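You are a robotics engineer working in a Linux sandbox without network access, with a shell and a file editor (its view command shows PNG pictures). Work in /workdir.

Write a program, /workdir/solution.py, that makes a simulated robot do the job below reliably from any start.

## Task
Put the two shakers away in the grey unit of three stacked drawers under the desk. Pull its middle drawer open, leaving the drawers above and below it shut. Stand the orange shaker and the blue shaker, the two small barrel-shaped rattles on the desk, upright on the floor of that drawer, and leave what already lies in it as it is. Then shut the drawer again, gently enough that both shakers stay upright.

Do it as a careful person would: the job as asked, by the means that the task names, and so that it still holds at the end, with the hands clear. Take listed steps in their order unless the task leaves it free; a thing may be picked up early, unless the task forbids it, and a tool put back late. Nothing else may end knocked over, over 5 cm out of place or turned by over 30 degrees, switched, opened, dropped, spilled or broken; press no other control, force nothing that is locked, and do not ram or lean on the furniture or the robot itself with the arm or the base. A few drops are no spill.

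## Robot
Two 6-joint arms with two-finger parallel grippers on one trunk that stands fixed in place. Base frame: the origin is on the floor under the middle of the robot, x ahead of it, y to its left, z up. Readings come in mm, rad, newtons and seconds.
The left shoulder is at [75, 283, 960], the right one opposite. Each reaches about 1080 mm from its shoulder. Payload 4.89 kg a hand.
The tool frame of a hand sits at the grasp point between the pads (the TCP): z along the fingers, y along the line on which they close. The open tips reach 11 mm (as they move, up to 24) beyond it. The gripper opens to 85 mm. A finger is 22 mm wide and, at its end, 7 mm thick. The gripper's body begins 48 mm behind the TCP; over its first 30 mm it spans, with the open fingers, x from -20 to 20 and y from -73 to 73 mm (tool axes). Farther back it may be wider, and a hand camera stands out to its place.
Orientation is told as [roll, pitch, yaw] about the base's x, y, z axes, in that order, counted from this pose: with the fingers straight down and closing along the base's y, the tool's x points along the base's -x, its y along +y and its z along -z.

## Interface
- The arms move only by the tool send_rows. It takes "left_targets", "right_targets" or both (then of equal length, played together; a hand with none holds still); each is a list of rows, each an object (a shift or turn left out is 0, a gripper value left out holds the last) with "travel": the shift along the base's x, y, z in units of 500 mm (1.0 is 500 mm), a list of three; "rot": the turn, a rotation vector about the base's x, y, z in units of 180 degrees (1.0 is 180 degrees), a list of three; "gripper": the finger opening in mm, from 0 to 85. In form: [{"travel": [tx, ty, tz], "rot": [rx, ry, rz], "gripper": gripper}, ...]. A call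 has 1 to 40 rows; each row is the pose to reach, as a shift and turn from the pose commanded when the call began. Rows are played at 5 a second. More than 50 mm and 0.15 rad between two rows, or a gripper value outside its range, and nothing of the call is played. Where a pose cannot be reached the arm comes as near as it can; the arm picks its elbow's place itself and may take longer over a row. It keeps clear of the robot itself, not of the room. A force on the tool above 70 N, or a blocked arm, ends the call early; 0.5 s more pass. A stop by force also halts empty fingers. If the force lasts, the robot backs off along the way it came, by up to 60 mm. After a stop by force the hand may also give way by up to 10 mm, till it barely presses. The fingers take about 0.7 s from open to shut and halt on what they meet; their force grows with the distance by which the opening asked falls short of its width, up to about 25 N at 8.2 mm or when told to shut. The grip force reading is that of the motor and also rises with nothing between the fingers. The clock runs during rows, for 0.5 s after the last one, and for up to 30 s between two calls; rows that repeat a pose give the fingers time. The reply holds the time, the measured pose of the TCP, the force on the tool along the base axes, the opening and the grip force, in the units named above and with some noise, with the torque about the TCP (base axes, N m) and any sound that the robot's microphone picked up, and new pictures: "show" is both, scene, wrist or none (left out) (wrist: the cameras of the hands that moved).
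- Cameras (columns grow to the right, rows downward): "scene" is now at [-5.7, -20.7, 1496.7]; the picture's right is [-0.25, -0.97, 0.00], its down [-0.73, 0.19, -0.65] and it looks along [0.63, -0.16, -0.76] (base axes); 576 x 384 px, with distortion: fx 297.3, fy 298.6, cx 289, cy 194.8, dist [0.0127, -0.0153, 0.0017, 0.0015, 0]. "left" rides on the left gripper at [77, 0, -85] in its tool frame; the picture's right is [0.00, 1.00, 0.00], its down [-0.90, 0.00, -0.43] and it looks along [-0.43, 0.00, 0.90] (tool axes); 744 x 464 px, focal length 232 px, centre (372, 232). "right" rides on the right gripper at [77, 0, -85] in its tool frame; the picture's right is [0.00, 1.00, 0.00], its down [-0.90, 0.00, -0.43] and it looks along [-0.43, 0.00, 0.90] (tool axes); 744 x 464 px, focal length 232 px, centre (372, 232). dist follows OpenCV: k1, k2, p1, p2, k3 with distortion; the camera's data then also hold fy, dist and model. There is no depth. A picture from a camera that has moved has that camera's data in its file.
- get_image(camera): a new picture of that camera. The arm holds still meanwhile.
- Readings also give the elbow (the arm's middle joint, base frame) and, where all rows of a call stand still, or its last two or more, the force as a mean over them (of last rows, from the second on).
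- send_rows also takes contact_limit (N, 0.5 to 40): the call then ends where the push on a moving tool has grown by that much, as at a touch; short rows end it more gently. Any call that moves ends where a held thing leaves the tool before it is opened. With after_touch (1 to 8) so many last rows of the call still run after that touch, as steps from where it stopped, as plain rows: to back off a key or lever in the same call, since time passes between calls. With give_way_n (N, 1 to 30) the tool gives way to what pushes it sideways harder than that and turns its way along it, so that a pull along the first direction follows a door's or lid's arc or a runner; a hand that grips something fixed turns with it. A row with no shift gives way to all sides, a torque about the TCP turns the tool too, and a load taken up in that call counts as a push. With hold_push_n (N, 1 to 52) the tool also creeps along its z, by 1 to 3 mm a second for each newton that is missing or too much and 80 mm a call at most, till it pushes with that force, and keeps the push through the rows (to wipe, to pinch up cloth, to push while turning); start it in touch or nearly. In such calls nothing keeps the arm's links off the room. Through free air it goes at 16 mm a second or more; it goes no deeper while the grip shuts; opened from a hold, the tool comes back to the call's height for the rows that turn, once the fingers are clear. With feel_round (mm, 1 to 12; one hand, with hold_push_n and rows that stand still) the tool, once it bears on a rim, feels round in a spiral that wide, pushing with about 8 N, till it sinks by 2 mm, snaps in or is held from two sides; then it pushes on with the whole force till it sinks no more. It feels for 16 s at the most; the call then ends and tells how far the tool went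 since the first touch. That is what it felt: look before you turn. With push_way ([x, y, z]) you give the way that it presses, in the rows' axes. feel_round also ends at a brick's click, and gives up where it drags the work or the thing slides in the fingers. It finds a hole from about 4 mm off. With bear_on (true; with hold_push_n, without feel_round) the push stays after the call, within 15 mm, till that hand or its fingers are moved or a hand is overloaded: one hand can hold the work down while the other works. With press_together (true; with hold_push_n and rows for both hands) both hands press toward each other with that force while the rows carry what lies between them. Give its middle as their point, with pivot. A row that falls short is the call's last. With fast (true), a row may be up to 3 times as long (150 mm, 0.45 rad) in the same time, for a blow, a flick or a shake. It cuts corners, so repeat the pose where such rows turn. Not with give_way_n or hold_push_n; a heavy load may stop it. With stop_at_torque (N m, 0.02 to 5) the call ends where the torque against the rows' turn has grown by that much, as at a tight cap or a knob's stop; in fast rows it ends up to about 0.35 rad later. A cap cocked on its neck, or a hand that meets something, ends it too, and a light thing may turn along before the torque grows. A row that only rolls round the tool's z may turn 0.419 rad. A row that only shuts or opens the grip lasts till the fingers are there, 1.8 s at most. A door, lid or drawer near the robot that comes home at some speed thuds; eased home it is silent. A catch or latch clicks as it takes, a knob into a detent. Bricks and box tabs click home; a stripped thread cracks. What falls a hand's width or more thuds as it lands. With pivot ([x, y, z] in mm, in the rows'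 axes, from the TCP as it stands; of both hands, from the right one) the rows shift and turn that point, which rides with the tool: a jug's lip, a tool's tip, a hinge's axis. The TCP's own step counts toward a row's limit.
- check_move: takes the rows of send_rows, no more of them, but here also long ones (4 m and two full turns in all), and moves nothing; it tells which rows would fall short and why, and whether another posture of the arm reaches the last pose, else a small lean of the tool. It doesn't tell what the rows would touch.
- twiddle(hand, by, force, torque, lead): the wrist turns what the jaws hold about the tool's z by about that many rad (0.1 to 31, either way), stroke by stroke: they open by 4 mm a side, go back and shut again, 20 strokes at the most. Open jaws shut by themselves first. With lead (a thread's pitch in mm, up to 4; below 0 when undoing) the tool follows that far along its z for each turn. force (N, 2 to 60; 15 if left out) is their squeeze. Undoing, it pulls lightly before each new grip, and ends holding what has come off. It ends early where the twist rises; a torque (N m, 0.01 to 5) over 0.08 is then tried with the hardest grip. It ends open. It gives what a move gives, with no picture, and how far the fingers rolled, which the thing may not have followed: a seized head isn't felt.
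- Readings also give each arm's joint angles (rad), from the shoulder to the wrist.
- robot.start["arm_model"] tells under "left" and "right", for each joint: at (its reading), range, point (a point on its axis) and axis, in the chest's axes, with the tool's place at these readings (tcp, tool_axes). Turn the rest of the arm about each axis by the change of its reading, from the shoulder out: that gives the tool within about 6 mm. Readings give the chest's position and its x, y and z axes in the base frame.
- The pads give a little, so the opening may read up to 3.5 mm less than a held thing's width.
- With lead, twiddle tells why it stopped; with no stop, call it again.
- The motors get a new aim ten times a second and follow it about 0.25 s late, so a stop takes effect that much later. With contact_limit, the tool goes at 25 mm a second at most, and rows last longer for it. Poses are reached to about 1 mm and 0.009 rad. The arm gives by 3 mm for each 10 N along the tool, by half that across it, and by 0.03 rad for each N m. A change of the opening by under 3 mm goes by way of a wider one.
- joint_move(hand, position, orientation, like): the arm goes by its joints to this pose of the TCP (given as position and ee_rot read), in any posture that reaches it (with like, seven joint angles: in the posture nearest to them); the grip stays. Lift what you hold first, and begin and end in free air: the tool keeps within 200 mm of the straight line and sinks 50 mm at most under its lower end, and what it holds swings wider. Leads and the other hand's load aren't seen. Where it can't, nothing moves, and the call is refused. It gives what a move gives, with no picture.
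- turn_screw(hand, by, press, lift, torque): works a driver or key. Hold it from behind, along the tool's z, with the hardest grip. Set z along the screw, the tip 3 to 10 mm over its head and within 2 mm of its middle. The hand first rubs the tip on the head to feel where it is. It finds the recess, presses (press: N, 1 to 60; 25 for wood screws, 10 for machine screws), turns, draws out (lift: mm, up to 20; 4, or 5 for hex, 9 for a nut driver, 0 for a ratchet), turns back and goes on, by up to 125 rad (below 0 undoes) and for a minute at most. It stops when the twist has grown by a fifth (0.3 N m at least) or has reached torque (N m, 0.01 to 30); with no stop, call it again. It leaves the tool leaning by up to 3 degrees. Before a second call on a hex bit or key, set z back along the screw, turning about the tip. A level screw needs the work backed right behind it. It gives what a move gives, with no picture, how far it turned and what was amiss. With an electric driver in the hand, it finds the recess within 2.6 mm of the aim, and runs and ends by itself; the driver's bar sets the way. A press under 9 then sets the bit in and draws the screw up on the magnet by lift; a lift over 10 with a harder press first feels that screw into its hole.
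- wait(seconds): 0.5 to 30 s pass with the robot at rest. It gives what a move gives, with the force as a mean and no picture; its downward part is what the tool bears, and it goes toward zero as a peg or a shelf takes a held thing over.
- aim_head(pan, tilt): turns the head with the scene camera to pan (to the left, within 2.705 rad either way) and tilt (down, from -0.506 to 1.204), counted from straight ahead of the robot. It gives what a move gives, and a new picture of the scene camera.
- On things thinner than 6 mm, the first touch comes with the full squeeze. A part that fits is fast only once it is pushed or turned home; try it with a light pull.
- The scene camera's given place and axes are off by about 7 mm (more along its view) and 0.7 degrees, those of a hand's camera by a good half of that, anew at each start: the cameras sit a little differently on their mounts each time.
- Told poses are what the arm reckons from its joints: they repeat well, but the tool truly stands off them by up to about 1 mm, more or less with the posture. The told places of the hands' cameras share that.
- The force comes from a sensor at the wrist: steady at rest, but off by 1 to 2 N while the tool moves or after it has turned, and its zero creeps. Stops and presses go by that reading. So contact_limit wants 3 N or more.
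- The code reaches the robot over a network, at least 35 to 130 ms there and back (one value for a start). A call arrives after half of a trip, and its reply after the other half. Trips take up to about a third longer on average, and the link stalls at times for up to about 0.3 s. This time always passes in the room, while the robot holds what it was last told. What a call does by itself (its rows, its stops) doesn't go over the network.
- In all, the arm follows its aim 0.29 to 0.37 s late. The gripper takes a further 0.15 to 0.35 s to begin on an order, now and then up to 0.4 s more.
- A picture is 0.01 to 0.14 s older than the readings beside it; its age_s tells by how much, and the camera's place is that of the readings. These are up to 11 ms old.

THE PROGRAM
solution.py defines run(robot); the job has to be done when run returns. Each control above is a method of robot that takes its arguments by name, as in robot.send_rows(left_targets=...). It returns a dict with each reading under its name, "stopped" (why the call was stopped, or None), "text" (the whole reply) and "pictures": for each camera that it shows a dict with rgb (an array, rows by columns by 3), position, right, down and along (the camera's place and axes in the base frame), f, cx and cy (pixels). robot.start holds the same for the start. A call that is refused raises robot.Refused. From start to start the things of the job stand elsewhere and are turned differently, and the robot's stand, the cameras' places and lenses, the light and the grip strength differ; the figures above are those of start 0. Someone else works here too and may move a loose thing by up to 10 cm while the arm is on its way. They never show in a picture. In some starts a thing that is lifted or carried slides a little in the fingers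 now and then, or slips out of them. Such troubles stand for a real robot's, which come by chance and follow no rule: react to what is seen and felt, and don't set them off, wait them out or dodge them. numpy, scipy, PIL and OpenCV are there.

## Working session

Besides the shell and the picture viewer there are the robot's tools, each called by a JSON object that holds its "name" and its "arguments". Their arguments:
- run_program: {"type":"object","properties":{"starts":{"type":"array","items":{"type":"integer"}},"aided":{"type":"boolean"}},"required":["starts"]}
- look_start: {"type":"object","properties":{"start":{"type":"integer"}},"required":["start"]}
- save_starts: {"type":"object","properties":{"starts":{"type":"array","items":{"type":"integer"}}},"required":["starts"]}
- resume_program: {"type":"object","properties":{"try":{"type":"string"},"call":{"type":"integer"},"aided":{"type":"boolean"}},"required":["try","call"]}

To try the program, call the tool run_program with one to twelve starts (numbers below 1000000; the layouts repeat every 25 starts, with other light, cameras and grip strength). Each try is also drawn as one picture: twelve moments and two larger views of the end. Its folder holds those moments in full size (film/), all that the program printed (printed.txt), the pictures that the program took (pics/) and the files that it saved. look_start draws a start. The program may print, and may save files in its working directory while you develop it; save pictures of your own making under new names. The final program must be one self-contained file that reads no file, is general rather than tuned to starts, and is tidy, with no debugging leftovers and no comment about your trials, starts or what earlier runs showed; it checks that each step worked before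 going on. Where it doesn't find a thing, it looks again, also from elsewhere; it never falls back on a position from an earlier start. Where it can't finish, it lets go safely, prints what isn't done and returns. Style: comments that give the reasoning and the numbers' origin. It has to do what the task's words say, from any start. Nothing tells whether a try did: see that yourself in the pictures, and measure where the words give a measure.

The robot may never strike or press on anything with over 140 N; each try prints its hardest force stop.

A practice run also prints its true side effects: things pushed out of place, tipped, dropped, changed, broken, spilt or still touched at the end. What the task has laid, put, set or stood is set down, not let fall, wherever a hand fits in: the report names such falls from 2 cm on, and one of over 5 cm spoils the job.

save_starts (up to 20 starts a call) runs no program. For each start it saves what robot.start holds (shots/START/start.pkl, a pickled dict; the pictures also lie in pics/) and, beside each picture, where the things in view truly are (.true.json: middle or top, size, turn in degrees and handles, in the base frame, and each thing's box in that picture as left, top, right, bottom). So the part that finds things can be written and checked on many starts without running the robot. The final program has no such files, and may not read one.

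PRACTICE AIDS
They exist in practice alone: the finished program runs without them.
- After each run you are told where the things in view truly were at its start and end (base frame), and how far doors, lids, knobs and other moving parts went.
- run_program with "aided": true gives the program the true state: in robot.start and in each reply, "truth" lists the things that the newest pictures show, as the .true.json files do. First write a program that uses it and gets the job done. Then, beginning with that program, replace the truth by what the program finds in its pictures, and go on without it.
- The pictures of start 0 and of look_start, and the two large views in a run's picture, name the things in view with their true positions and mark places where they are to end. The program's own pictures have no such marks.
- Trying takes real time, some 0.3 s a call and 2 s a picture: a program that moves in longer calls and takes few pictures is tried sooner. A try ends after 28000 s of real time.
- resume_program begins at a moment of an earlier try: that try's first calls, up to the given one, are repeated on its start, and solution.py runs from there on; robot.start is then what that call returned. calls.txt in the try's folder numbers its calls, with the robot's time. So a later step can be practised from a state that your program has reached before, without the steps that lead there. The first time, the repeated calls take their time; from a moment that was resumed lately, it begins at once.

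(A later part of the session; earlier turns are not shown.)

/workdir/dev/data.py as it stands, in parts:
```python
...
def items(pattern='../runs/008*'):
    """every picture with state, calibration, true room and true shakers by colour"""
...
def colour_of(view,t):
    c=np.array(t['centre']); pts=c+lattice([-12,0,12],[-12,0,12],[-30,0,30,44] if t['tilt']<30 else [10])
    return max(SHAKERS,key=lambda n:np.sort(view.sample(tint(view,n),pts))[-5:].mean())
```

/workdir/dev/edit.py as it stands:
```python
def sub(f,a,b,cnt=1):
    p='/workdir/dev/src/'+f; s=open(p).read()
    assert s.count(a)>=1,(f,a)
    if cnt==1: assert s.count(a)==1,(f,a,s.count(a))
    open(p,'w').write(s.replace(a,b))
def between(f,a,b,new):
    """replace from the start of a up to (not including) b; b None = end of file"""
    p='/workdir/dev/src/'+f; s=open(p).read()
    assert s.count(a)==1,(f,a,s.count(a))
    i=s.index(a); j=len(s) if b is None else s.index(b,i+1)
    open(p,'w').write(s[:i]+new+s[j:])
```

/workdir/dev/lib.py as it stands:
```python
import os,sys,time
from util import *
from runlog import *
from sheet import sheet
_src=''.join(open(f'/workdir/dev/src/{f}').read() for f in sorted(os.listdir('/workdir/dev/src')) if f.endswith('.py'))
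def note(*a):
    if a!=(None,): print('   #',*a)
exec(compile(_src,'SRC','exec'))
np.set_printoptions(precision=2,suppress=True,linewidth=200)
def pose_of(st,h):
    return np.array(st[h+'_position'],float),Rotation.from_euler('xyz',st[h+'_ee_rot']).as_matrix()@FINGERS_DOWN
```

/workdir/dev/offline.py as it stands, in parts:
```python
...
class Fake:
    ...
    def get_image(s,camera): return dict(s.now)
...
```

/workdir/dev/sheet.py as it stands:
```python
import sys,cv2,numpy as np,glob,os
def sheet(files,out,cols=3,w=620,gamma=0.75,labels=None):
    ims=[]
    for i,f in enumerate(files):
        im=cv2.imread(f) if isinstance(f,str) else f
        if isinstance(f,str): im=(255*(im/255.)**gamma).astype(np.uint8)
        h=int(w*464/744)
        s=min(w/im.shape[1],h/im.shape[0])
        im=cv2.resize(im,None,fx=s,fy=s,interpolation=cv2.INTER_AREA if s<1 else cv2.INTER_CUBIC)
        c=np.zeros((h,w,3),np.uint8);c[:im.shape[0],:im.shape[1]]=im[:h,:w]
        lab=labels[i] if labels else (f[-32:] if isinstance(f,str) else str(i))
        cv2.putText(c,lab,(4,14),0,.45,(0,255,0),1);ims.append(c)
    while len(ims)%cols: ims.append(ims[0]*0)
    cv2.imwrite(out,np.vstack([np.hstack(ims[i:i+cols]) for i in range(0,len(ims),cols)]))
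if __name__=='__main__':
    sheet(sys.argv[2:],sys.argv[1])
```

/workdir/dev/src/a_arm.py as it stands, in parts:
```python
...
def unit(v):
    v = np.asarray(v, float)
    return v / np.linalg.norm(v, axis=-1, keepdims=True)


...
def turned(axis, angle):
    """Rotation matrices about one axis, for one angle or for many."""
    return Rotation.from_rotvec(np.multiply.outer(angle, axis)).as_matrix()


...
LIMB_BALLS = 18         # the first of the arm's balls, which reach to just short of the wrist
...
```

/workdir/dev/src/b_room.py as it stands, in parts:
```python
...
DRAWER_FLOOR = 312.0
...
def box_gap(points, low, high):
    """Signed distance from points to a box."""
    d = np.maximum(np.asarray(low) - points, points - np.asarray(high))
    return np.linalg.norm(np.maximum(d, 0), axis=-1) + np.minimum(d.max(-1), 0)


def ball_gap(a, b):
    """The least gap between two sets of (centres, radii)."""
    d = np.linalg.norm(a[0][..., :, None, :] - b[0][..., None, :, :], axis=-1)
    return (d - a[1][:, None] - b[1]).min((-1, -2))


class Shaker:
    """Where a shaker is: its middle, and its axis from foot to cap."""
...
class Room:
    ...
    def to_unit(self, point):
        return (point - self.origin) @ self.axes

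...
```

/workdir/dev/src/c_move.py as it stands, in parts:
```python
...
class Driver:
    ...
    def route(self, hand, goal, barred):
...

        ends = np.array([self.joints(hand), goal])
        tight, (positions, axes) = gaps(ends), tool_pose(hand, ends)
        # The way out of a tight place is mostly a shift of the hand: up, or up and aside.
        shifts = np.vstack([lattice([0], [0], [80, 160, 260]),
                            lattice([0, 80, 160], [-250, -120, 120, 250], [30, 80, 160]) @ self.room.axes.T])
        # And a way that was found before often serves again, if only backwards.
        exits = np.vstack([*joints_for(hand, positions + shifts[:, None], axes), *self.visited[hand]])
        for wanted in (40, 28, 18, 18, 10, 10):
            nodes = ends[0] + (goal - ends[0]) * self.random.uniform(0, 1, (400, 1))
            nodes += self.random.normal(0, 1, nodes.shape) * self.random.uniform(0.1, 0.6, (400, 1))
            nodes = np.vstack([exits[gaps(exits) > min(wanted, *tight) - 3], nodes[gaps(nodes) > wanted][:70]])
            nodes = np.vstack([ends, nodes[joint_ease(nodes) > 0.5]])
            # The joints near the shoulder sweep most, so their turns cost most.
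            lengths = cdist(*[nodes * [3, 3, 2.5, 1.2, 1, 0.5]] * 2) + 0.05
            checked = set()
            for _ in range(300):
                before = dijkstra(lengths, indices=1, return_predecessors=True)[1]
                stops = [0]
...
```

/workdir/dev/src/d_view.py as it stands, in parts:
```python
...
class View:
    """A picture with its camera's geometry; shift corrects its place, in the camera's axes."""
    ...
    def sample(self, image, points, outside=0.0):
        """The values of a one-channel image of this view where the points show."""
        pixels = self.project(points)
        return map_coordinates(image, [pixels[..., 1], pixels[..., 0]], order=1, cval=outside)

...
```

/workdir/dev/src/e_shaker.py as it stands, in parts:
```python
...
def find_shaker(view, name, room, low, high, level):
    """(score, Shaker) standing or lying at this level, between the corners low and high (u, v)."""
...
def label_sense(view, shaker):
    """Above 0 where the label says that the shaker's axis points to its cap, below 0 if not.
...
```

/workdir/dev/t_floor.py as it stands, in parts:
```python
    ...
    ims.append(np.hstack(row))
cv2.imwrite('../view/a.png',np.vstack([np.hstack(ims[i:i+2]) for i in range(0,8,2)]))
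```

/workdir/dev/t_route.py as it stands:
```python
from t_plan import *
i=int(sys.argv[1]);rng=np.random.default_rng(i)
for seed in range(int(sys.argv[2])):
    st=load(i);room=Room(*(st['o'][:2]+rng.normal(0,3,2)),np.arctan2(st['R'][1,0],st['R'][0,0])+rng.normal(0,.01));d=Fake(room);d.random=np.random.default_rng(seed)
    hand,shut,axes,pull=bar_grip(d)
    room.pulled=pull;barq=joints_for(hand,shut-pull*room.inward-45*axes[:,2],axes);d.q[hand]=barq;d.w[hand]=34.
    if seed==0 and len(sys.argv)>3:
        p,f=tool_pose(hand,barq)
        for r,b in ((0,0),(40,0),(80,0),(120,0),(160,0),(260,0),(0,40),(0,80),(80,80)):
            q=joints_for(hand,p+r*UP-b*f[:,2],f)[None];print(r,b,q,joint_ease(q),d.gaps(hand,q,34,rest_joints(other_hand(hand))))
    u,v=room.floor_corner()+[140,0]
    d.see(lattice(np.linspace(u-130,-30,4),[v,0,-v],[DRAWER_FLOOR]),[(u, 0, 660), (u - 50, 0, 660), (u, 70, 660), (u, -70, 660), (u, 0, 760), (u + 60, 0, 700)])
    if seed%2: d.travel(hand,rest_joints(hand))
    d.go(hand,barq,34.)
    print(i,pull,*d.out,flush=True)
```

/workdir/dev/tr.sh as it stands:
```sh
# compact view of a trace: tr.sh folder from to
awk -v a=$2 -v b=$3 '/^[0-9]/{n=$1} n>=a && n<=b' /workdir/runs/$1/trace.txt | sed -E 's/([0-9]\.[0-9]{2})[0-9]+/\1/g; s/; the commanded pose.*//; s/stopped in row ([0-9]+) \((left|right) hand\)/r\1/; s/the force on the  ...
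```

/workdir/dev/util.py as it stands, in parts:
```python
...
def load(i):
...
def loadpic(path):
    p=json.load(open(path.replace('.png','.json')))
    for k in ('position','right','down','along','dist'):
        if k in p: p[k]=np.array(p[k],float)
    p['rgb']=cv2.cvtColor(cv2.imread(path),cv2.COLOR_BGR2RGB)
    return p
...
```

```bash
cd /workdir/dev; python3 - <<'E'
from edit import *
between('b_room.py',"        # The robot's own beam, and its column","        if not skip:\n",'''        # The robot's own beam, and its column and head, which the upper arm's first balls adjoin.
        beam = box_gap(centres, (-120, -555, 750), (175, 555, 800)) - radii
        column = np.hypot(centres[..., 0], centres[..., 1]) - np.where(centres[..., 2] < 800, 90, 70) - radii
        found.append(np.minimum(beam, column)[..., 2:].min(-1))
        # By check_move, the robot keeps wrist and hand up to 20 mm from the beam and from their
        # own arm. No camera's error enters here, so what is left beyond that counts double.
        folded = ball_gap((centres[..., len(arm[1]):, :], radii[len(arm[1]):]),
                          (arm[0][..., :LIMB_BALLS, :], arm[1][:LIMB_BALLS]))
        found.append(2 * (np.minimum(beam[..., LIMB_BALLS:].min(-1), folded) - 18))
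''')
E
for i in 4 5; do python3 t_route.py $i 6 > /tmp/r$i.txt & done; wait; cat /tmp/r4.txt /tmp/r5.txt; python3 t_route.py 5 1 x;  python3 t_route.py 4 1 x
```

```text
4 360.0 18/21/4(3s) 28/21/5(4s)
4 330.0 18/21/5(3s) 40/48/3 18/21/4(12s)
4 330.0 18/20/4(4s) 18/20/4(7s)
4 360.0 18/17/5(6s) 40/59/3 18/17/5(18s)
4 330.0 18/20/5(4s) 28/22/5(5s)
4 300.0 18/19/3(4s) 40/61/3 18/21/4(12s)
5 385.0 18/19/4(4s) 28/19/5(6s)
5 385.0 18/21/4(7s) 40/49/3 18/18/4(11s)
5 385.0 18/17/4(5s) 18/17/4(8s)
5 385.0 18/22/4(6s) 40/59/3 18/22/4(17s)
5 385.0 10/12/3(7s) 18/20/4(12s)
5 385.0 18/18/4(4s) 40/60/3 10/15/4(23s)
0 0 [[ 0.91  1.74  1.91  4.13  2.1  -0.79]] [2.16] [19.06]
40 0 [[ 0.91  1.65  2.01  4.14  2.1  -0.79]] [2.42] [19.06]
80 0 [[ 0.91  1.56  2.11  4.14  2.1  -0.79]] [2.15] [-17.67]
120 0 [[ 0.91  1.46  2.2   4.14  2.1  -0.79]] [1.89] [-97.67]
160 0 [[ 0.91  1.35  2.28  4.12  2.1  -0.79]] [1.65] [-177.67]
260 0 [[ 0.91  1.05  2.46  3.98  2.1  -0.79]] [1.15] [-150.61]
0 40 [[ 0.98  1.67  2.01  4.12  2.13 -0.72]] [2.43] [-1.65]
0 80 [[ 1.05  1.6   2.1   4.11  2.16 -0.65]] [2.17] [-20.4]
80 80 [[ 1.05  1.41  2.28  4.09  2.16 -0.65]] [1.65] [-140.24]
5 385.0 18/19/4(4s) 28/19/5(7s)
0 0 [[ 0.88  1.76  1.95  4.27  1.92 -0.83]] [1.9] [21.01]
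40 0 [[ 0.88  1.68  2.05  4.29  1.92 -0.83]] [2.31] [31.8]
80 0 [[ 0.88  1.59  2.15  4.3   1.92 -0.83]] [2.03] [-37.12]
120 0 [[ 0.88  1.49  2.24  4.29  1.92 -0.83]] [1.77] [-117.12]
160 0 [[ 0.88  1.39  2.33  4.27  1.92 -0.83]] [1.52] [-174.88]
260 0 [[ 0.88  1.08  2.51  4.15  1.92 -0.83]] [1.] [-150.5]
0 40 [[ 0.93  1.71  2.05  4.31  1.95 -0.79]] [2.31] [19.86]
0 80 [[ 0.99  1.66  2.15  4.34  1.98 -0.73]] [2.02] [-4.6]
80 80 [[ 0.99  1.47  2.34  4.34  1.98 -0.73]] [1.48] [-164.6]
4 360.0 18/21/4(3s) 28/21/5(5s)
```

```bash
cd /workdir/dev; python3 - <<'E'
from edit import *
sub('c_move.py','''            nodes = ends[0] + (goal - ends[0]) * self.random.uniform(0, 1, (400, 1))
''','''            # Random postures round the direct way, and most of them near its ends.
            nodes = ends[0] + (goal - ends[0]) * self.random.uniform(-0.5, 1.5, (400, 1)).clip(0, 1)
''')
sub('c_move.py','for wanted in (40, 28, 18, 18, 10, 10):','for wanted in (40, 28, 18, 18, 14, 10, 10):')
E
for i in 4 5; do python3 t_route.py $i 8 > /tmp/r$i.txt & done; wait; cat /tmp/r4.txt /tmp/r5.txt
```

```text
4 360.0 18/21/4(3s) 18/21/4(7s)
4 330.0 18/21/5(5s) 40/41/3 18/21/4(15s)
4 330.0 18/20/4(5s) 18/20/4(8s)
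4 360.0 18/17/4(9s) 40/70/3 18/17/4(14s)
4 330.0 18/21/6(5s) 28/22/5(5s)
4 300.0 28/22/4(3s) 40/42/4 40/22/5(4s)
4 360.0 18/21/3(5s) 28/21/4(5s)
4 360.0 14/21/4(12s) 40/45/3 18/19/5(16s)
5 385.0 18/19/4(4s) 18/18/4(8s)
5 385.0 18/19/5(7s) 40/47/3 18/19/3(14s)
5 385.0 18/17/4(6s) 18/17/4(9s)
5 385.0 18/22/4(10s) 40/64/3 18/22/4(14s)
5 385.0 10/10/4(16s) 18/20/4(10s)
5 385.0 18/18/5(5s) 40/89/3 14/17/4(24s)
5 385.0 18/20/3(5s) 28/22/4(6s)
5 385.0 18/18/5(11s) 40/41/3 14/17/4(25s)
```

```bash
cd /workdir/dev; cat data.py; cat runlog.py | head -40
```

```text
from lib import *
def items(pattern='../runs/008*'):
    """every picture with state, calibration, true room and true shakers by colour"""
    for run in sorted(glob.glob(pattern)):
        if not os.path.exists(run+'/log.pkl'): continue
        log,sh=shots(run);R,o=frame(log);cal={'scene':np.zeros(3)}
        for h in HANDS:
            cal[h]=camera_shift(View(loadpic(f'{run}/pics/000_{h}.png')),*pose_of(log[0][2],h))[1]
        for n,cam,f,st in sh:
            room=Room(*o[:2],np.arctan2(R[1,0],R[0,0]))
            tr=log[n][2].get('truth') or []
            d=[t for t in tr if 'middle drawer' in t['name'] and 'handles' in t]
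            room.pulled=-room.to_unit(np.array(d[0]['handles'][0]))[0] if d else None
            yield dict(run=run,n=n,cam=cam,f=f,st=st,cal=cal[cam],room=room,log=log,truth=[t for t in tr if t['name']=='shaker'],all=tr)
def colour_of(view,t):
    c=np.array(t['centre']); pts=c+lattice([-12,0,12],[-12,0,12],[-30,0,30,44] if t['tilt']<30 else [10])
    return max(SHAKERS,key=lambda n:np.sort(view.sample(tint(view,n),pts))[-5:].mean())
import pickle,glob,os,re,json,numpy as np
from util import *
def frame(log):
    d=[t for t in log[0][2]['truth'] if 'middle drawer' in t['name'] and 'handles' in t][0]
    u=-np.array(d['axis']);u/=np.linalg.norm(u);h=d['handles'][0]
    return np.array([u,np.cross([0,0,1],u),[0,0,1]]).T,np.array([h[0],h[1],0.])
def shots(run):
    """(call number, camera, picture path, state) of the pictures after the start"""
    log=pickle.load(open(run+'/log.pkl','rb'))
    files=sorted(f for f in glob.glob(run+'/pics/*.png') if not os.path.basename(f).startswith('000'))
    out=[];state={};k=0
    for n,(name,kw,rep) in enumerate(log):
        state={**state,**rep}
        if name in('get_image','aim_head'):
            out.append((n,kw.get('camera','scene'),files[k],state));k+=1
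    assert k==len(files),(run,k,len(files))
    return log,out
```

```bash
cd /workdir/dev; cat > t_lab2.py <<'E'
from data import *
import lib; lib.note=lambda *a:None
out=[]
for pat in ('../runs/029*','../runs/031*'):
  for it in items(pat):
    tr=open(it['run']+'/trace.txt').read()
    m=re.search(r'\n%d get_image[^\n]*\n((?:   [^\n]*\n)*)'%it['n'],tr)
    if not m or '# label' not in m[1]: continue
    lab=float(re.search(r'# label (\S+)',m[1])[1])
    view=View(loadpic(it['f']),it['cal']);room=it['room']
    pos=view.position
    t=min(it['truth'],key=lambda t:(t['tilt']<5,np.linalg.norm(np.array(t['centre'])-pos)));c=np.array(t['centre'])
    name=colour_of(view,t);p=room.to_unit(c)[:2]
    sc,sh=find_shaker(view,name,room,p-12,p+12,DRAWER_FLOOR)
    out.append((it['run'][8:]+':%d'%it['n'],it['f'],it['cal'],name,sh.centre,sh.axis,lab))
pickle.dump(out,open('labels.pkl','wb'));print(len(out))
E
python3 t_lab2.py; cat > t_lab3.py <<'E'
from data import *
ims=[]
for tag,f,cal,name,c,a,lab in pickle.load(open('labels.pkl','rb')):
    view=View(loadpic(f),cal);sh=Shaker(c,a)
    towards=view.position-c;front=unit(towards-(towards@a)*a)
    H=np.arange(22,-22.1,-.4);A=turned(a,np.arange(-28,28.1,.4)/21)@front
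    L=view.sample(view.light,c+H[:,None,None]*a+21*A)
    im=np.clip((L-L.min())/1.8*255,0,255).astype(np.uint8);im=cv2.cvtColor(im,cv2.COLOR_GRAY2BGR)
    im=cv2.copyMakeBorder(im,14,2,2,2,0);cv2.putText(im,f'{tag[1:3]}{tag[9:]} {label_sense(view,sh):.0f}',(2,11),0,.4,(0,255,0),1);ims.append(im)
while len(ims)%8: ims.append(0*ims[0])
cv2.imwrite('../view/a.png',np.vstack([np.hstack(ims[i:i+8]) for i in range(0,len(ims),8)]))
E
python3 t_lab3.py
```

```text
Traceback (most recent call last):
  File "/workdir/dev/t_lab2.py", line 12, in <module>
    t=min(it['truth'],key=lambda t:(t['tilt']<5,np.linalg.norm(np.array(t['centre'])-pos)));c=np.array(t['centre'])
ValueError: min() iterable argument is empty
Traceback (most recent call last):
  File "/workdir/dev/t_lab3.py", line 3, in <module>
    for tag,f,cal,name,c,a,lab in pickle.load(open('labels.pkl','rb')):
                                              ~~~~^^^^^^^^^^^^^^^^^^^
FileNotFoundError: [Errno 2] No such file or directory: 'labels.pkl'
```

View /workdir/view/a.png

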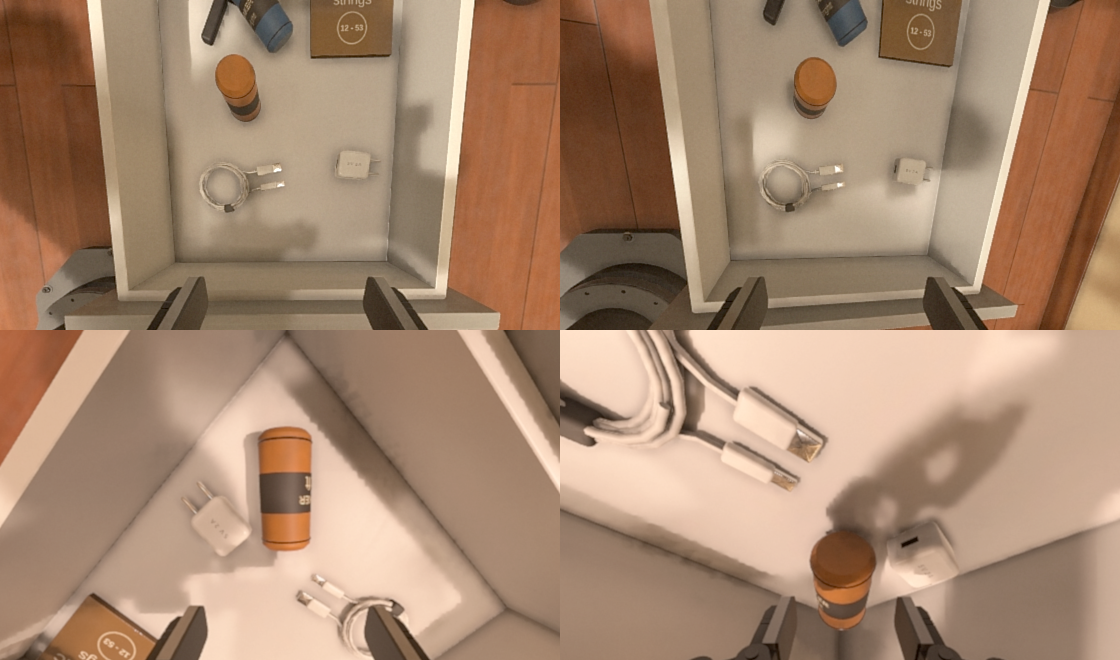

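```bash
cd /workdir/dev; python3 - <<'E'
s=open('t_lab2.py').read()
s=s.replace("    tr=open(","    if it['truth'] and it['cam']!='scene': last=it['truth']\n    it['truth']=last if 'last' in dir() else []\n    tr=open(")
open('t_lab2.py','w').write(s)
E
python3 t_lab2.py; python3 t_lab3.py
```

```text
57
```

View /workdir/view/a.png

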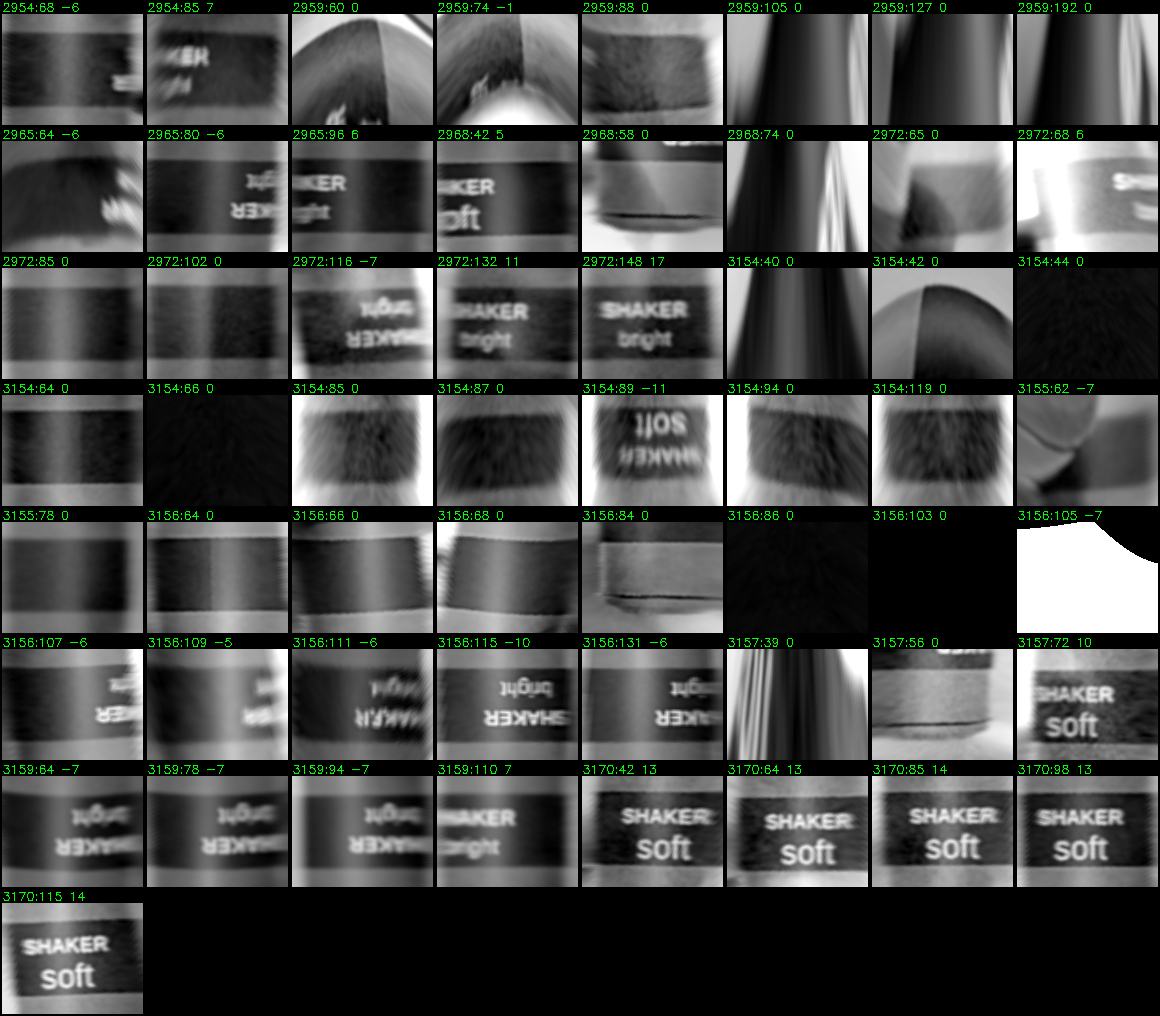

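```bash
cd /workdir/dev; sh tr.sh 031_start54 83 94 | grep -v "route\|right [0-9]\|left [0-9]"; cat t_right.py
```

```text
83 pic 'left'}
      truth [([-206, -95, 357], 180), ([196, -236, 795], 0)]
   # fit orange (0.46, [-207, -92, 357]) (0.15, [-248, -135, 333])
   # spots 27 set()
   # eye [-264.43    8.04  507.  ] left
85 pic 'left'}
      truth [([-206, -95, 357], 180), ([196, -236, 795], 0)]
   # resting [ 0.07 -1.59 -0.3 ] 0.99 0.99
   # label 0.0
   # eye [-149.43    8.04  507.  ] left
87 pic 'left'}
      truth [([-206, -95, 357], 180), ([196, -236, 795], 0)]
   # resting [ 0.52 -3.88 -1.35] 0.99 0.99
   # label 0.0
   # eye [-264.43 -191.14  507.  ] left
89 pic 'left'}
      truth [([-206, -95, 357], 180), ([196, -236, 795], 0)]
   # resting [ 0.52 -3.88 -1.35] 0.99 0.99
   # label -11.0
   # no righting 0 18 106
   # eye [-121.08    0.    660.  ] right
92 pic 'right'}
      truth [([-206, -95, 357], 180), ([196, -236, 795], 0)]
   # fit orange (0.45, [-205, -94, 357]) (0.15, [-235, -142, 333])
   # spots 24 set()
   # eye [-262.48    5.64  507.  ] right
94 pic 'right'}
      truth [([-206, -95, 357], 180), ([196, -236, 795], 0)]
   # resting [ 0.55 -1.86 -1.2 ] 0.99 -0.99
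   # label 0.0
   # no righting 0 17 110
   # eye [-121.08    0.    660.  ] right
from data import *
import sys,copy
class Fake(Driver):
    def __init__(s, room):
        s.room=room; s.random=np.random.default_rng(0)
    def joints(s,hand): return rest_joints(hand)
import lib
quiet=len(sys.argv)<4
if quiet: lib.note=lambda *a:None
def rooms(pattern):
    seen=set()
    for it in items(pattern):
        if it['run'] in seen or it['cam']=='scene' or not it['room'].pulled or it['room'].pulled<250: continue
        seen.add(it['run']); room=it['room']
        map_floor(View(loadpic(it['f']),it['cal']),room)
        yield it['run'],room
if __name__=='__main__':
  rng=np.random.default_rng(1); N=int(sys.argv[2])
  for run,room in rooms(sys.argv[1]):
    d=Fake(room); res=[]; t0=time.process_time(); calls=0
    for k in range(N):
        room.shakers={}
        if k%2:
            c,m,a=resting_places(room,DRAWER_FLOOR,None); room.shakers['blue']=Shaker(m[rng.integers(min(20,len(m)))])
        while True:
            u=rng.uniform(room.floor_corner()[0]+21,-10); v=rng.uniform(-143,143); h=rng.uniform(0,2*np.pi)
            s=Shaker(room.to_base([u,v,DRAWER_FLOOR+21]),turned(UP,h)[:,0])
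            pts=s.centre+np.outer([-30,0,30],s.axis)
            loc=room.to_unit(pts)
            if (room.clearance(pts,DRAWER_FLOOR,'orange')>6).all() and np.abs(loc[:,1]).max()<143 and loc[:,0].min()>room.floor_corner()[0]+21: break
        room.shakers['orange']=s; seq=''
        for step in range(7):
            s=room.shakers['orange']; calls+=1
            m=plan_righting(d,'orange')
            if m:
                turn=m.frames[-1]@m.frames[0].T
                s=Shaker(m.positions[-1]+turn@(s.centre-m.positions[0]),turn@s.axis); room.shakers['orange']=s
                if s.upright: seq+='U'; break
                seq+='L'
            else:
                m=plan_nudge(d,'orange')
                if not m: seq+='X'; break
                s.centre+=(m.positions[-1]-m.positions[0])/2; seq+='n'
        res.append(seq+('' if seq[-1]=='U' else f'({u:.0f},{v:.0f},{np.degrees(h-room.yaw)%360:.0f})'))
    print(run[8:],room.origin[:2].round(),round(np.degrees(room.yaw)),round(room.pulled),' '.join(res),f'{(time.process_time()-t0)/calls:.1f}s',flush=True)
```

```bash
cd /workdir/dev; ls; wc -l src/*.py; cat build.sh; cat src/0_head.py src/a_arm.py src/b_room.py
```

```text
aided_job.py
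brief.sh
build.sh
data.py
dbg.py
e1.py
edit.py
kin.py
labels.pkl
lib.py
lib0.py
mkresume.py
offline.py
runlog.py
s1.py
sheet.py
src
src_v1
src_v2
src_v3
src_v4
t_bar.py
t_bar2.py
t_cal.py
t_col.py
t_cont.py
t_draw.py
t_floor.py
t_grip.py
t_held.py
t_hit.py
t_hit2.py
t_hit3.py
t_lab.py
t_lab2.py
t_lab3.py
t_lean.py
t_lean2.py
t_moved.py
t_over.py
t_plan.py
t_press.py
t_probe.py
t_probe2.py
t_probe3.py
t_rest.py
t_right.py
t_route.py
t_sep.py
t_shk.py
t_sum.py
t_touch.py
t_trunk.py
t_why.py
tr.sh
util.py
x_drop.py
x_move.py
x_photo.py
x_probe.py
x_resume.py
x_swivel.py
   12 src/0_head.py
  133 src/a_arm.py
  168 src/b_room.py
  198 src/c_move.py
  131 src/d_view.py
  175 src/e_shaker.py
  386 src/f_plan.py
  450 src/g_job.py
 1653 total
cd /workdir/dev; cat src/*.py "$@" > ../solution.py; python3 -m py_compile ../solution.py && wc -l ../solution.py
"""Put the two shakers away in the middle drawer of the unit under the desk."""

from collections import Counter
from itertools import chain, islice

import cv2
import numpy as np
from scipy.ndimage import map_coordinates
from scipy.sparse.csgraph import dijkstra
from scipy.spatial.distance import cdist
from scipy.spatial.transform import Rotation, Slerp

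UP = np.array([0.0, 0.0, 1.0])
HANDS = {"left": 1.0, "right": -1.0}


class Failed(Exception):
    """A step did not work; the message says what is wrong."""


def unit(v):
    v = np.asarray(v, float)
    return v / np.linalg.norm(v, axis=-1, keepdims=True)


def dot(a, b):
    return (a * b).sum(-1)


def lattice(*ranges):
    """All combinations of the values, as rows."""
    return np.stack(np.meshgrid(*ranges, indexing="ij"), -1).reshape(-1, len(ranges))


def turned(axis, angle):
    """Rotation matrices about one axis, for one angle or for many."""
    return Rotation.from_rotvec(np.multiply.outer(angle, axis)).as_matrix()


def tool_axes(z, y):
    """The tool frame (as columns) with the fingers along z that close along y."""
    z = unit(z)
    y = unit(y - z * dot(y, z)[..., None])
    return np.stack([np.cross(y, z), y, z], -1)


# ---------------------------------------------------------------- the arms
# The lengths (mm) and ranges (rad) are those of robot.start["arm_model"], with the joints
# turned back to zero. The right arm is the left one's mirror image. The robot keeps itself
# clear of its own body only, so the program needs this model to keep it clear of the room.

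MOUNT = np.array([60.0, 420.0, 960.0])
UPPER_ARM, FOREARM, WRIST_SIDE, WRIST_LINK, HAND_LENGTH = 425.0, 392.0, 134.0, 100.0, 242.0
# The wrist's bend keeps its sign, since 0 is singular; past 2.55 the hand meets the wrist.
JOINT_LOW = np.array([-2.967, -1.658, 0.035, -1.152, 0.3, -3.054])
JOINT_HIGH = np.array([2.967, 1.955, 2.862, 4.765, 2.55, 3.054])
# What counts as a comfortable distance from each joint's limit. The elbow wants most,
# because near the straight arm a few mm use up much of its angle.
JOINT_SLACK = np.array([0.2, 0.1, 0.35, 0.15, 0.15, 0.12])
FINGERS_DOWN = np.diag([-1.0, 1.0, -1.0])
LIMB_BALLS = 18         # the first of the arm's balls, which reach to just short of the wrist


def arm_plane(pan):
    """The outward direction in the arm's plane, and the plane's normal."""
    c, s = np.cos(pan), np.sin(pan)
    return np.stack([c, -s, 0 * c], -1), np.stack([s, c, 0 * c], -1)


def joints_for(hand, position, axes):
    """Inverse kinematics, elbow up. Out of reach gives a straight elbow, below its range."""
    mirror = np.array([1.0, HANDS[hand], 1.0])
    tcp, z, x = np.broadcast_arrays(position * mirror - MOUNT, axes[..., 2] * mirror,
                                    axes[..., 0] * mirror)
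    wrist = tcp - HAND_LENGTH * z
    radius = np.maximum(np.hypot(wrist[..., 0], wrist[..., 1]), WRIST_SIDE)
    pan = -np.arctan2(wrist[..., 1], wrist[..., 0]) - np.arcsin(WRIST_SIDE / radius)
    out, normal = arm_plane(pan)
    bend = np.arccos(np.clip(-dot(z, normal), -1, 1))
    link = unit(np.cross(z, normal) + 1e-9 * out)
    roll = np.arctan2(dot(np.cross(z, link), x), -dot(link, x))
    reach = wrist - WRIST_LINK * link
    r, h = dot(reach, out), reach[..., 2]
    cosine = (r * r + h * h - UPPER_ARM ** 2 - FOREARM ** 2) / (2 * UPPER_ARM * FOREARM)
    elbow = np.arccos(np.clip(cosine, -1, 1))
    lift = np.arctan2(r, h) - np.arctan2(FOREARM * np.sin(elbow), UPPER_ARM + FOREARM * np.cos(elbow))
    pitch = lift + elbow - np.arctan2(-link[..., 2], dot(link, out))
    wrap = (JOINT_LOW[3] + JOINT_HIGH[3]) / 2 - np.pi
    return np.stack([pan, lift, elbow, (pitch - wrap) % (2 * np.pi) + wrap, bend, roll], -1)


def skeleton(hand, q):
    """Forward kinematics: the joints' places, the arm plane's normal and the tool's pose."""
    out, normal = arm_plane(q[..., 0])
    lift, elbow, pitch, bend, roll = (q[..., i, None] for i in range(1, 6))
    shoulder = MOUNT + 0 * out
    middle = shoulder + UPPER_ARM * (np.sin(lift) * out + np.cos(lift) * UP)
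    end = middle + FOREARM * (np.sin(lift + elbow) * out + np.cos(lift + elbow) * UP)
    link = np.cos(lift + elbow - pitch) * out - np.sin(lift + elbow - pitch) * UP
    wrist = end - WRIST_SIDE * normal + WRIST_LINK * link
    z = -normal * np.cos(bend) - np.cross(link, normal) * np.sin(bend)
    x = -link * np.cos(roll) + np.cross(z, link) * np.sin(roll)
    mirror = np.array([1.0, HANDS[hand], 1.0])
    shoulder, middle, end, wrist, normal, z, x = (
        v * mirror for v in (shoulder, middle, end, wrist, normal, z, x))
    axes = np.stack([x, np.cross(z, x), z], -1)
    return shoulder, middle, end, wrist, normal, wrist + HAND_LENGTH * z, axes


def tool_pose(hand, q):
    return skeleton(hand, q)[-2:]


def joint_ease(q):
    """1 or more where every joint is comfortably inside its range, below 0 outside it."""
    return (np.minimum(q - JOINT_LOW, JOINT_HIGH - q) / JOINT_SLACK).min(-1)


def arm_balls(hand, q, opening):
    """The arm wrapped in balls: (centres, radii) of the arm, the hand and the fingertips."""
    shoulder, middle, end, wrist, normal, tcp, axes = skeleton(hand, q)
    inner = end - WRIST_SIDE * normal
    link, back = (wrist - inner) / WRIST_LINK, -axes[..., 2]
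    # Tubes as (from, to, radius, balls); the upper arm runs 138 mm beside the arm's plane.
    tubes = [(shoulder - 138 * normal, middle - 138 * normal, 54, 7),
             (middle - 20 * normal, middle - 147 * normal, 58, 3),
             (middle - 7 * normal, end - 7 * normal, 41, 10),
             (end, inner, 43, 4), (inner, wrist, 43, 3), (wrist, wrist - 80 * back, 43, 3)]
    # Each wrist joint's housing, 80 mm thick, ends in a flat cap some 60 mm behind the joint.
    tubes += [(cap, cap, radius, 1) for cap, radius in
              ((end + 15 * normal, 62), (inner - 26 * link, 52), (wrist + 24 * back, 50))]
    centres = np.stack([a + (b - a) * t for a, b, _, n in tubes for t in np.linspace(0, 1, n)], -2)
    radii = np.array([r for _, _, r, n in tubes for _ in range(n)], float)
    # x, y, z in the tool frame and radius, from pictures of the hand: the gripper's body, the
    # camera and its stalk, the box on the other side, and the fingers' linkage.
    half = opening / 2
    body = np.array([(0, 0, -125, 42), (0, 0, -95, 42), (87, 0, -99, 32), (50, 0, -120, 25),
                     (-36, 0, -96, 25), (-36, 0, -111, 25)]
                    + [(0, y, -66, 24) for y in (-50, -25, 0, 25, 50)]
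                    + [(0, s * (half + 20), -37, 17) for s in (-1, 1)], float)
    # The space between the fingers counts as theirs, since they may open or shut on the way.
    tips = np.array([(0, s * (half + 3), z, 12) for s in (-1, -0.5, 0, 0.5, 1) for z in (-12, 9)], float)
    to_base = np.swapaxes(axes, -1, -2)
    return [(centres, radii)] + [(tcp[..., None, :] + b[:, :3] @ to_base, b[:, 3]) for b in (body, tips)]


# ---------------------------------------------------------------- the furniture
# Sizes (mm) of the drawer unit, the desk and the shakers, triangulated from hand-camera
# pictures. They are told in the unit's frame: its origin is on the floor under the middle of
# the shut handles, u runs into the unit, v to the left, z up. Where that frame lies is found
# anew each time.

BAR_HEIGHTS = (162.0, 368.0, 518.0)
BAR_LENGTH, BAR_RADIUS = 170.0, 6.0
FRONT = 38.0                    # the drawer fronts, behind the bars
UNIT_HALF_WIDTH, UNIT_TOP = 210.0, 605.0
DRAWER_FLOOR = 312.0
DRAWER_INSIDE = (70.0, 482.0, 164.0)    # u from, u to (when shut) and half the width
DESK_TOP, DESK_EDGE, DESK_END = 750.0, -32.0, -380.0
SHAKER_HEIGHT, SHAKER_RADIUS = 90.0, 21.0
CELL = 2.0                      # of the map of the drawer's floor
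GOOD_GAP = 25.0                 # clearance that covers the cameras' and this model's errors


def box_gap(points, low, high):
    """Signed distance from points to a box."""
    d = np.maximum(np.asarray(low) - points, points - np.asarray(high))
    return np.linalg.norm(np.maximum(d, 0), axis=-1) + np.minimum(d.max(-1), 0)


def ball_gap(a, b):
    """The least gap between two sets of (centres, radii)."""
    d = np.linalg.norm(a[0][..., :, None, :] - b[0][..., None, :, :], axis=-1)
    return (d - a[1][:, None] - b[1]).min((-1, -2))


class Shaker:
    """Where a shaker is: its middle, and its axis from foot to cap."""

    def __init__(self, centre, axis=UP):
        self.centre, self.axis = np.array(centre, float), unit(axis)

    @property
    def stands(self):
        """On either end."""
        return abs(self.axis[2]) > 0.9

    @property
    def upright(self):
        return self.axis[2] > 0.9

    @property
    def level(self):
        """The height of what it rests on: the desk's top or the drawer's floor."""
        return DESK_TOP if self.centre[2] > UNIT_TOP else DRAWER_FLOOR

    def balls(self):
        reach = SHAKER_HEIGHT / 2 - SHAKER_RADIUS
        return self.centre + np.outer([-reach, 0, reach], self.axis), np.full(3, SHAKER_RADIUS + 2)


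class Room:
    """The unit's frame, the drawer's travel, and the clearance of an arm from everything."""

    def __init__(self, x, y, yaw):
        self.place(x, y, yaw)
        self.pulled = 0.0
        self.shakers = {}
        self.blocked = []       # places that the fingers did not reach, because they met something
        front, back, half = DRAWER_INSIDE
        self.free = np.zeros((int((back - front) / CELL), int(2 * half / CELL)), bool)

    def place(self, x, y, yaw):
        self.origin, self.yaw, self.axes = np.array([x, y, 0.0]), yaw, turned(UP, yaw)
        self.inward, self.leftward = self.axes[:, 0], self.axes[:, 1]

    def to_base(self, point):
        return self.origin + np.asarray(point, float) @ self.axes.T

    def to_unit(self, point):
        return (point - self.origin) @ self.axes

    def floor_corner(self):
        """Where the map of the drawer's floor begins, as (u, v)."""
        return np.array([DRAWER_INSIDE[0] - self.pulled, -DRAWER_INSIDE[2]])

    def clearance(self, points, level, skip):
        """How far, seen from above, points are from whatever is on the desk or in the drawer."""
        local = self.to_unit(points)[..., :2]
        if level == DESK_TOP:
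            # The strip in which the shakers are kept is free; its edge counts as a thing.
            room = -box_gap(local, (DESK_EDGE + 30, DESK_END + 30), (265, 380))
        else:
            distances = CELL * cv2.distanceTransform(np.pad(self.free, 1).astype(np.uint8), cv2.DIST_L2, 5)
            room = map_coordinates(distances, np.moveaxis((local - self.floor_corner()) / CELL + 1, -1, 0), order=1)
        for name, shaker in self.shakers.items():
            if name != skip and shaker.level == level:
                # With 20 mm more for the fingers, which must not brush it.
                apart = np.linalg.norm((points[..., None, :] - shaker.balls()[0])[..., :2], axis=-1)
                room = np.minimum(room, apart.min(-1) - SHAKER_RADIUS - 20)
        return room

    def solid_boxes(self):
        half, out = DRAWER_INSIDE[2], self.pulled
        back = DRAWER_INSIDE[1] - out
        return [((DESK_EDGE, DESK_END, DESK_TOP - 40), (900, 3000, DESK_TOP)),
                ((FRONT, -UNIT_HALF_WIDTH, 457), (600, UNIT_HALF_WIDTH, UNIT_TOP)),     # the top drawer
                ((FRONT, -UNIT_HALF_WIDTH, 0), (600, UNIT_HALF_WIDTH, DRAWER_FLOOR)),   # the bottom one
                ((FRONT, -UNIT_HALF_WIDTH, 0), (600, -half, UNIT_TOP)),                 # the unit's sides
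                ((FRONT, half, 0), (600, UNIT_HALF_WIDTH, UNIT_TOP)),
                ((min(back, FRONT + 80), -half, 0), (600, half, UNIT_TOP)),
                ((-6, -BAR_LENGTH / 2, BAR_HEIGHTS[2] - 6), (FRONT, BAR_LENGTH / 2, BAR_HEIGHTS[2] + 6)),
                ((-3000, -3000, 0), (3000, -980, 3000)),                        # the side wall
                # The middle drawer: its front, the three walls that come out, and its floor.
                ((FRONT - out, -UNIT_HALF_WIDTH, 280), (57 - out, UNIT_HALF_WIDTH, 457)),
                ((57 - out, -half - 12, 280), (DRAWER_INSIDE[0] - out, half + 12, 430)),
                ((57 - out, -half - 12, 280), (FRONT + 20, -half, 430)),
                ((57 - out, half, 280), (FRONT + 20, half + 12, 430)),
                ((57 - out, -half, 280), (FRONT + 20, half, DRAWER_FLOOR))]

    def cluttered_boxes(self):
        """Space left to other things. Only the fingertips, guided by sight, go in there."""
        half, out = DRAWER_INSIDE[2], self.pulled
        return [((310, DESK_END, DESK_TOP), (900, 3000, DESK_TOP + 115)),       # low equipment
                ((440, DESK_END, DESK_TOP), (900, 3000, 1400)),                 # bottles, screens
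                ((280, 600, DESK_TOP), (900, 3000, 1200)),                      # a microphone
                ((57 - out, -half, 280), (600, half, DRAWER_FLOOR + 22)),       # the drawer's contents
                ((-6 - out, -BAR_LENGTH / 2, BAR_HEIGHTS[1] - 6), (FRONT - out, BAR_LENGTH / 2, BAR_HEIGHTS[1] + 6))]

    def tip_gap(self, points):
        """How far points on the fingertips are from the furniture."""
        return np.min([box_gap(self.to_unit(points), *box) for box in self.solid_boxes()], 0)

    def held_gap(self, centres, skip):
        """The least clearance of a carried shaker, given the centres of its balls."""
        local = self.to_unit(centres)
        gaps = [box_gap(local, *box).min() for box in self.solid_boxes() + self.cluttered_boxes()]
        gaps += [cdist(centres.reshape(-1, 3), shaker.balls()[0]).min() - SHAKER_RADIUS
                 for name, shaker in self.shakers.items() if name != skip]
        return min(gaps) - SHAKER_RADIUS

    def gap(self, hand, q, opening, other, skip=None):
        """The least clearance of the arm at the joint angles q (one set or many).

        other holds the other arm's balls; skip names what the hand is to touch, if anything."""
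        arm, body, tips = arm_balls(hand, q, opening)
        centres = np.concatenate([arm[0], body[0], tips[0]], -2)
        radii = np.concatenate([arm[1], body[1], tips[1]])
        local = self.to_unit(centres)
        gaps = np.min([box_gap(local, *box) for box in self.solid_boxes()], 0) - radii
        # Fingertips at work are placed by sight to a few mm, so they need less room than the rest.
        blunt = len(radii) - (len(tips[1]) if skip else 0)
        gaps[..., blunt:] += 15
        clutter = np.min([box_gap(local[..., :blunt, :], *box) for box in self.cluttered_boxes()], 0)
        found = [gaps.min(-1), (clutter - radii[:blunt]).min(-1), ball_gap((centres, radii), other) - 15]
        # The robot's own beam, and its column and head, which the upper arm's first balls adjoin.
        beam = box_gap(centres, (-120, -555, 750), (175, 555, 800)) - radii
        column = np.hypot(centres[..., 0], centres[..., 1]) - np.where(centres[..., 2] < 800, 90, 70) - radii
        found.append(np.minimum(beam, column)[..., 2:].min(-1))
        # By check_move, the robot keeps wrist and hand up to 20 mm from the beam and from their
        # own arm. No camera's error enters here, so what is left beyond that counts double.
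        folded = ball_gap((centres[..., len(arm[1]):, :], radii[len(arm[1]):]),
                          (arm[0][..., :LIMB_BALLS, :], arm[1][:LIMB_BALLS]))
        found.append(2 * (np.minimum(beam[..., LIMB_BALLS:].min(-1), folded) - 18))
        if not skip:
            # An arm that is only passing keeps above the shakers, wherever they may be by now.
            above = box_gap(local, (DESK_EDGE, DESK_END, DESK_TOP), (900, 3000, DESK_TOP + SHAKER_HEIGHT))
            found.append((above - radii).min(-1) + 10)
        for name, shaker in self.shakers.items():
            if name != skip:
                found.append(ball_gap((centres, radii), shaker.balls()) + 10)
        return np.min(found, 0)
```

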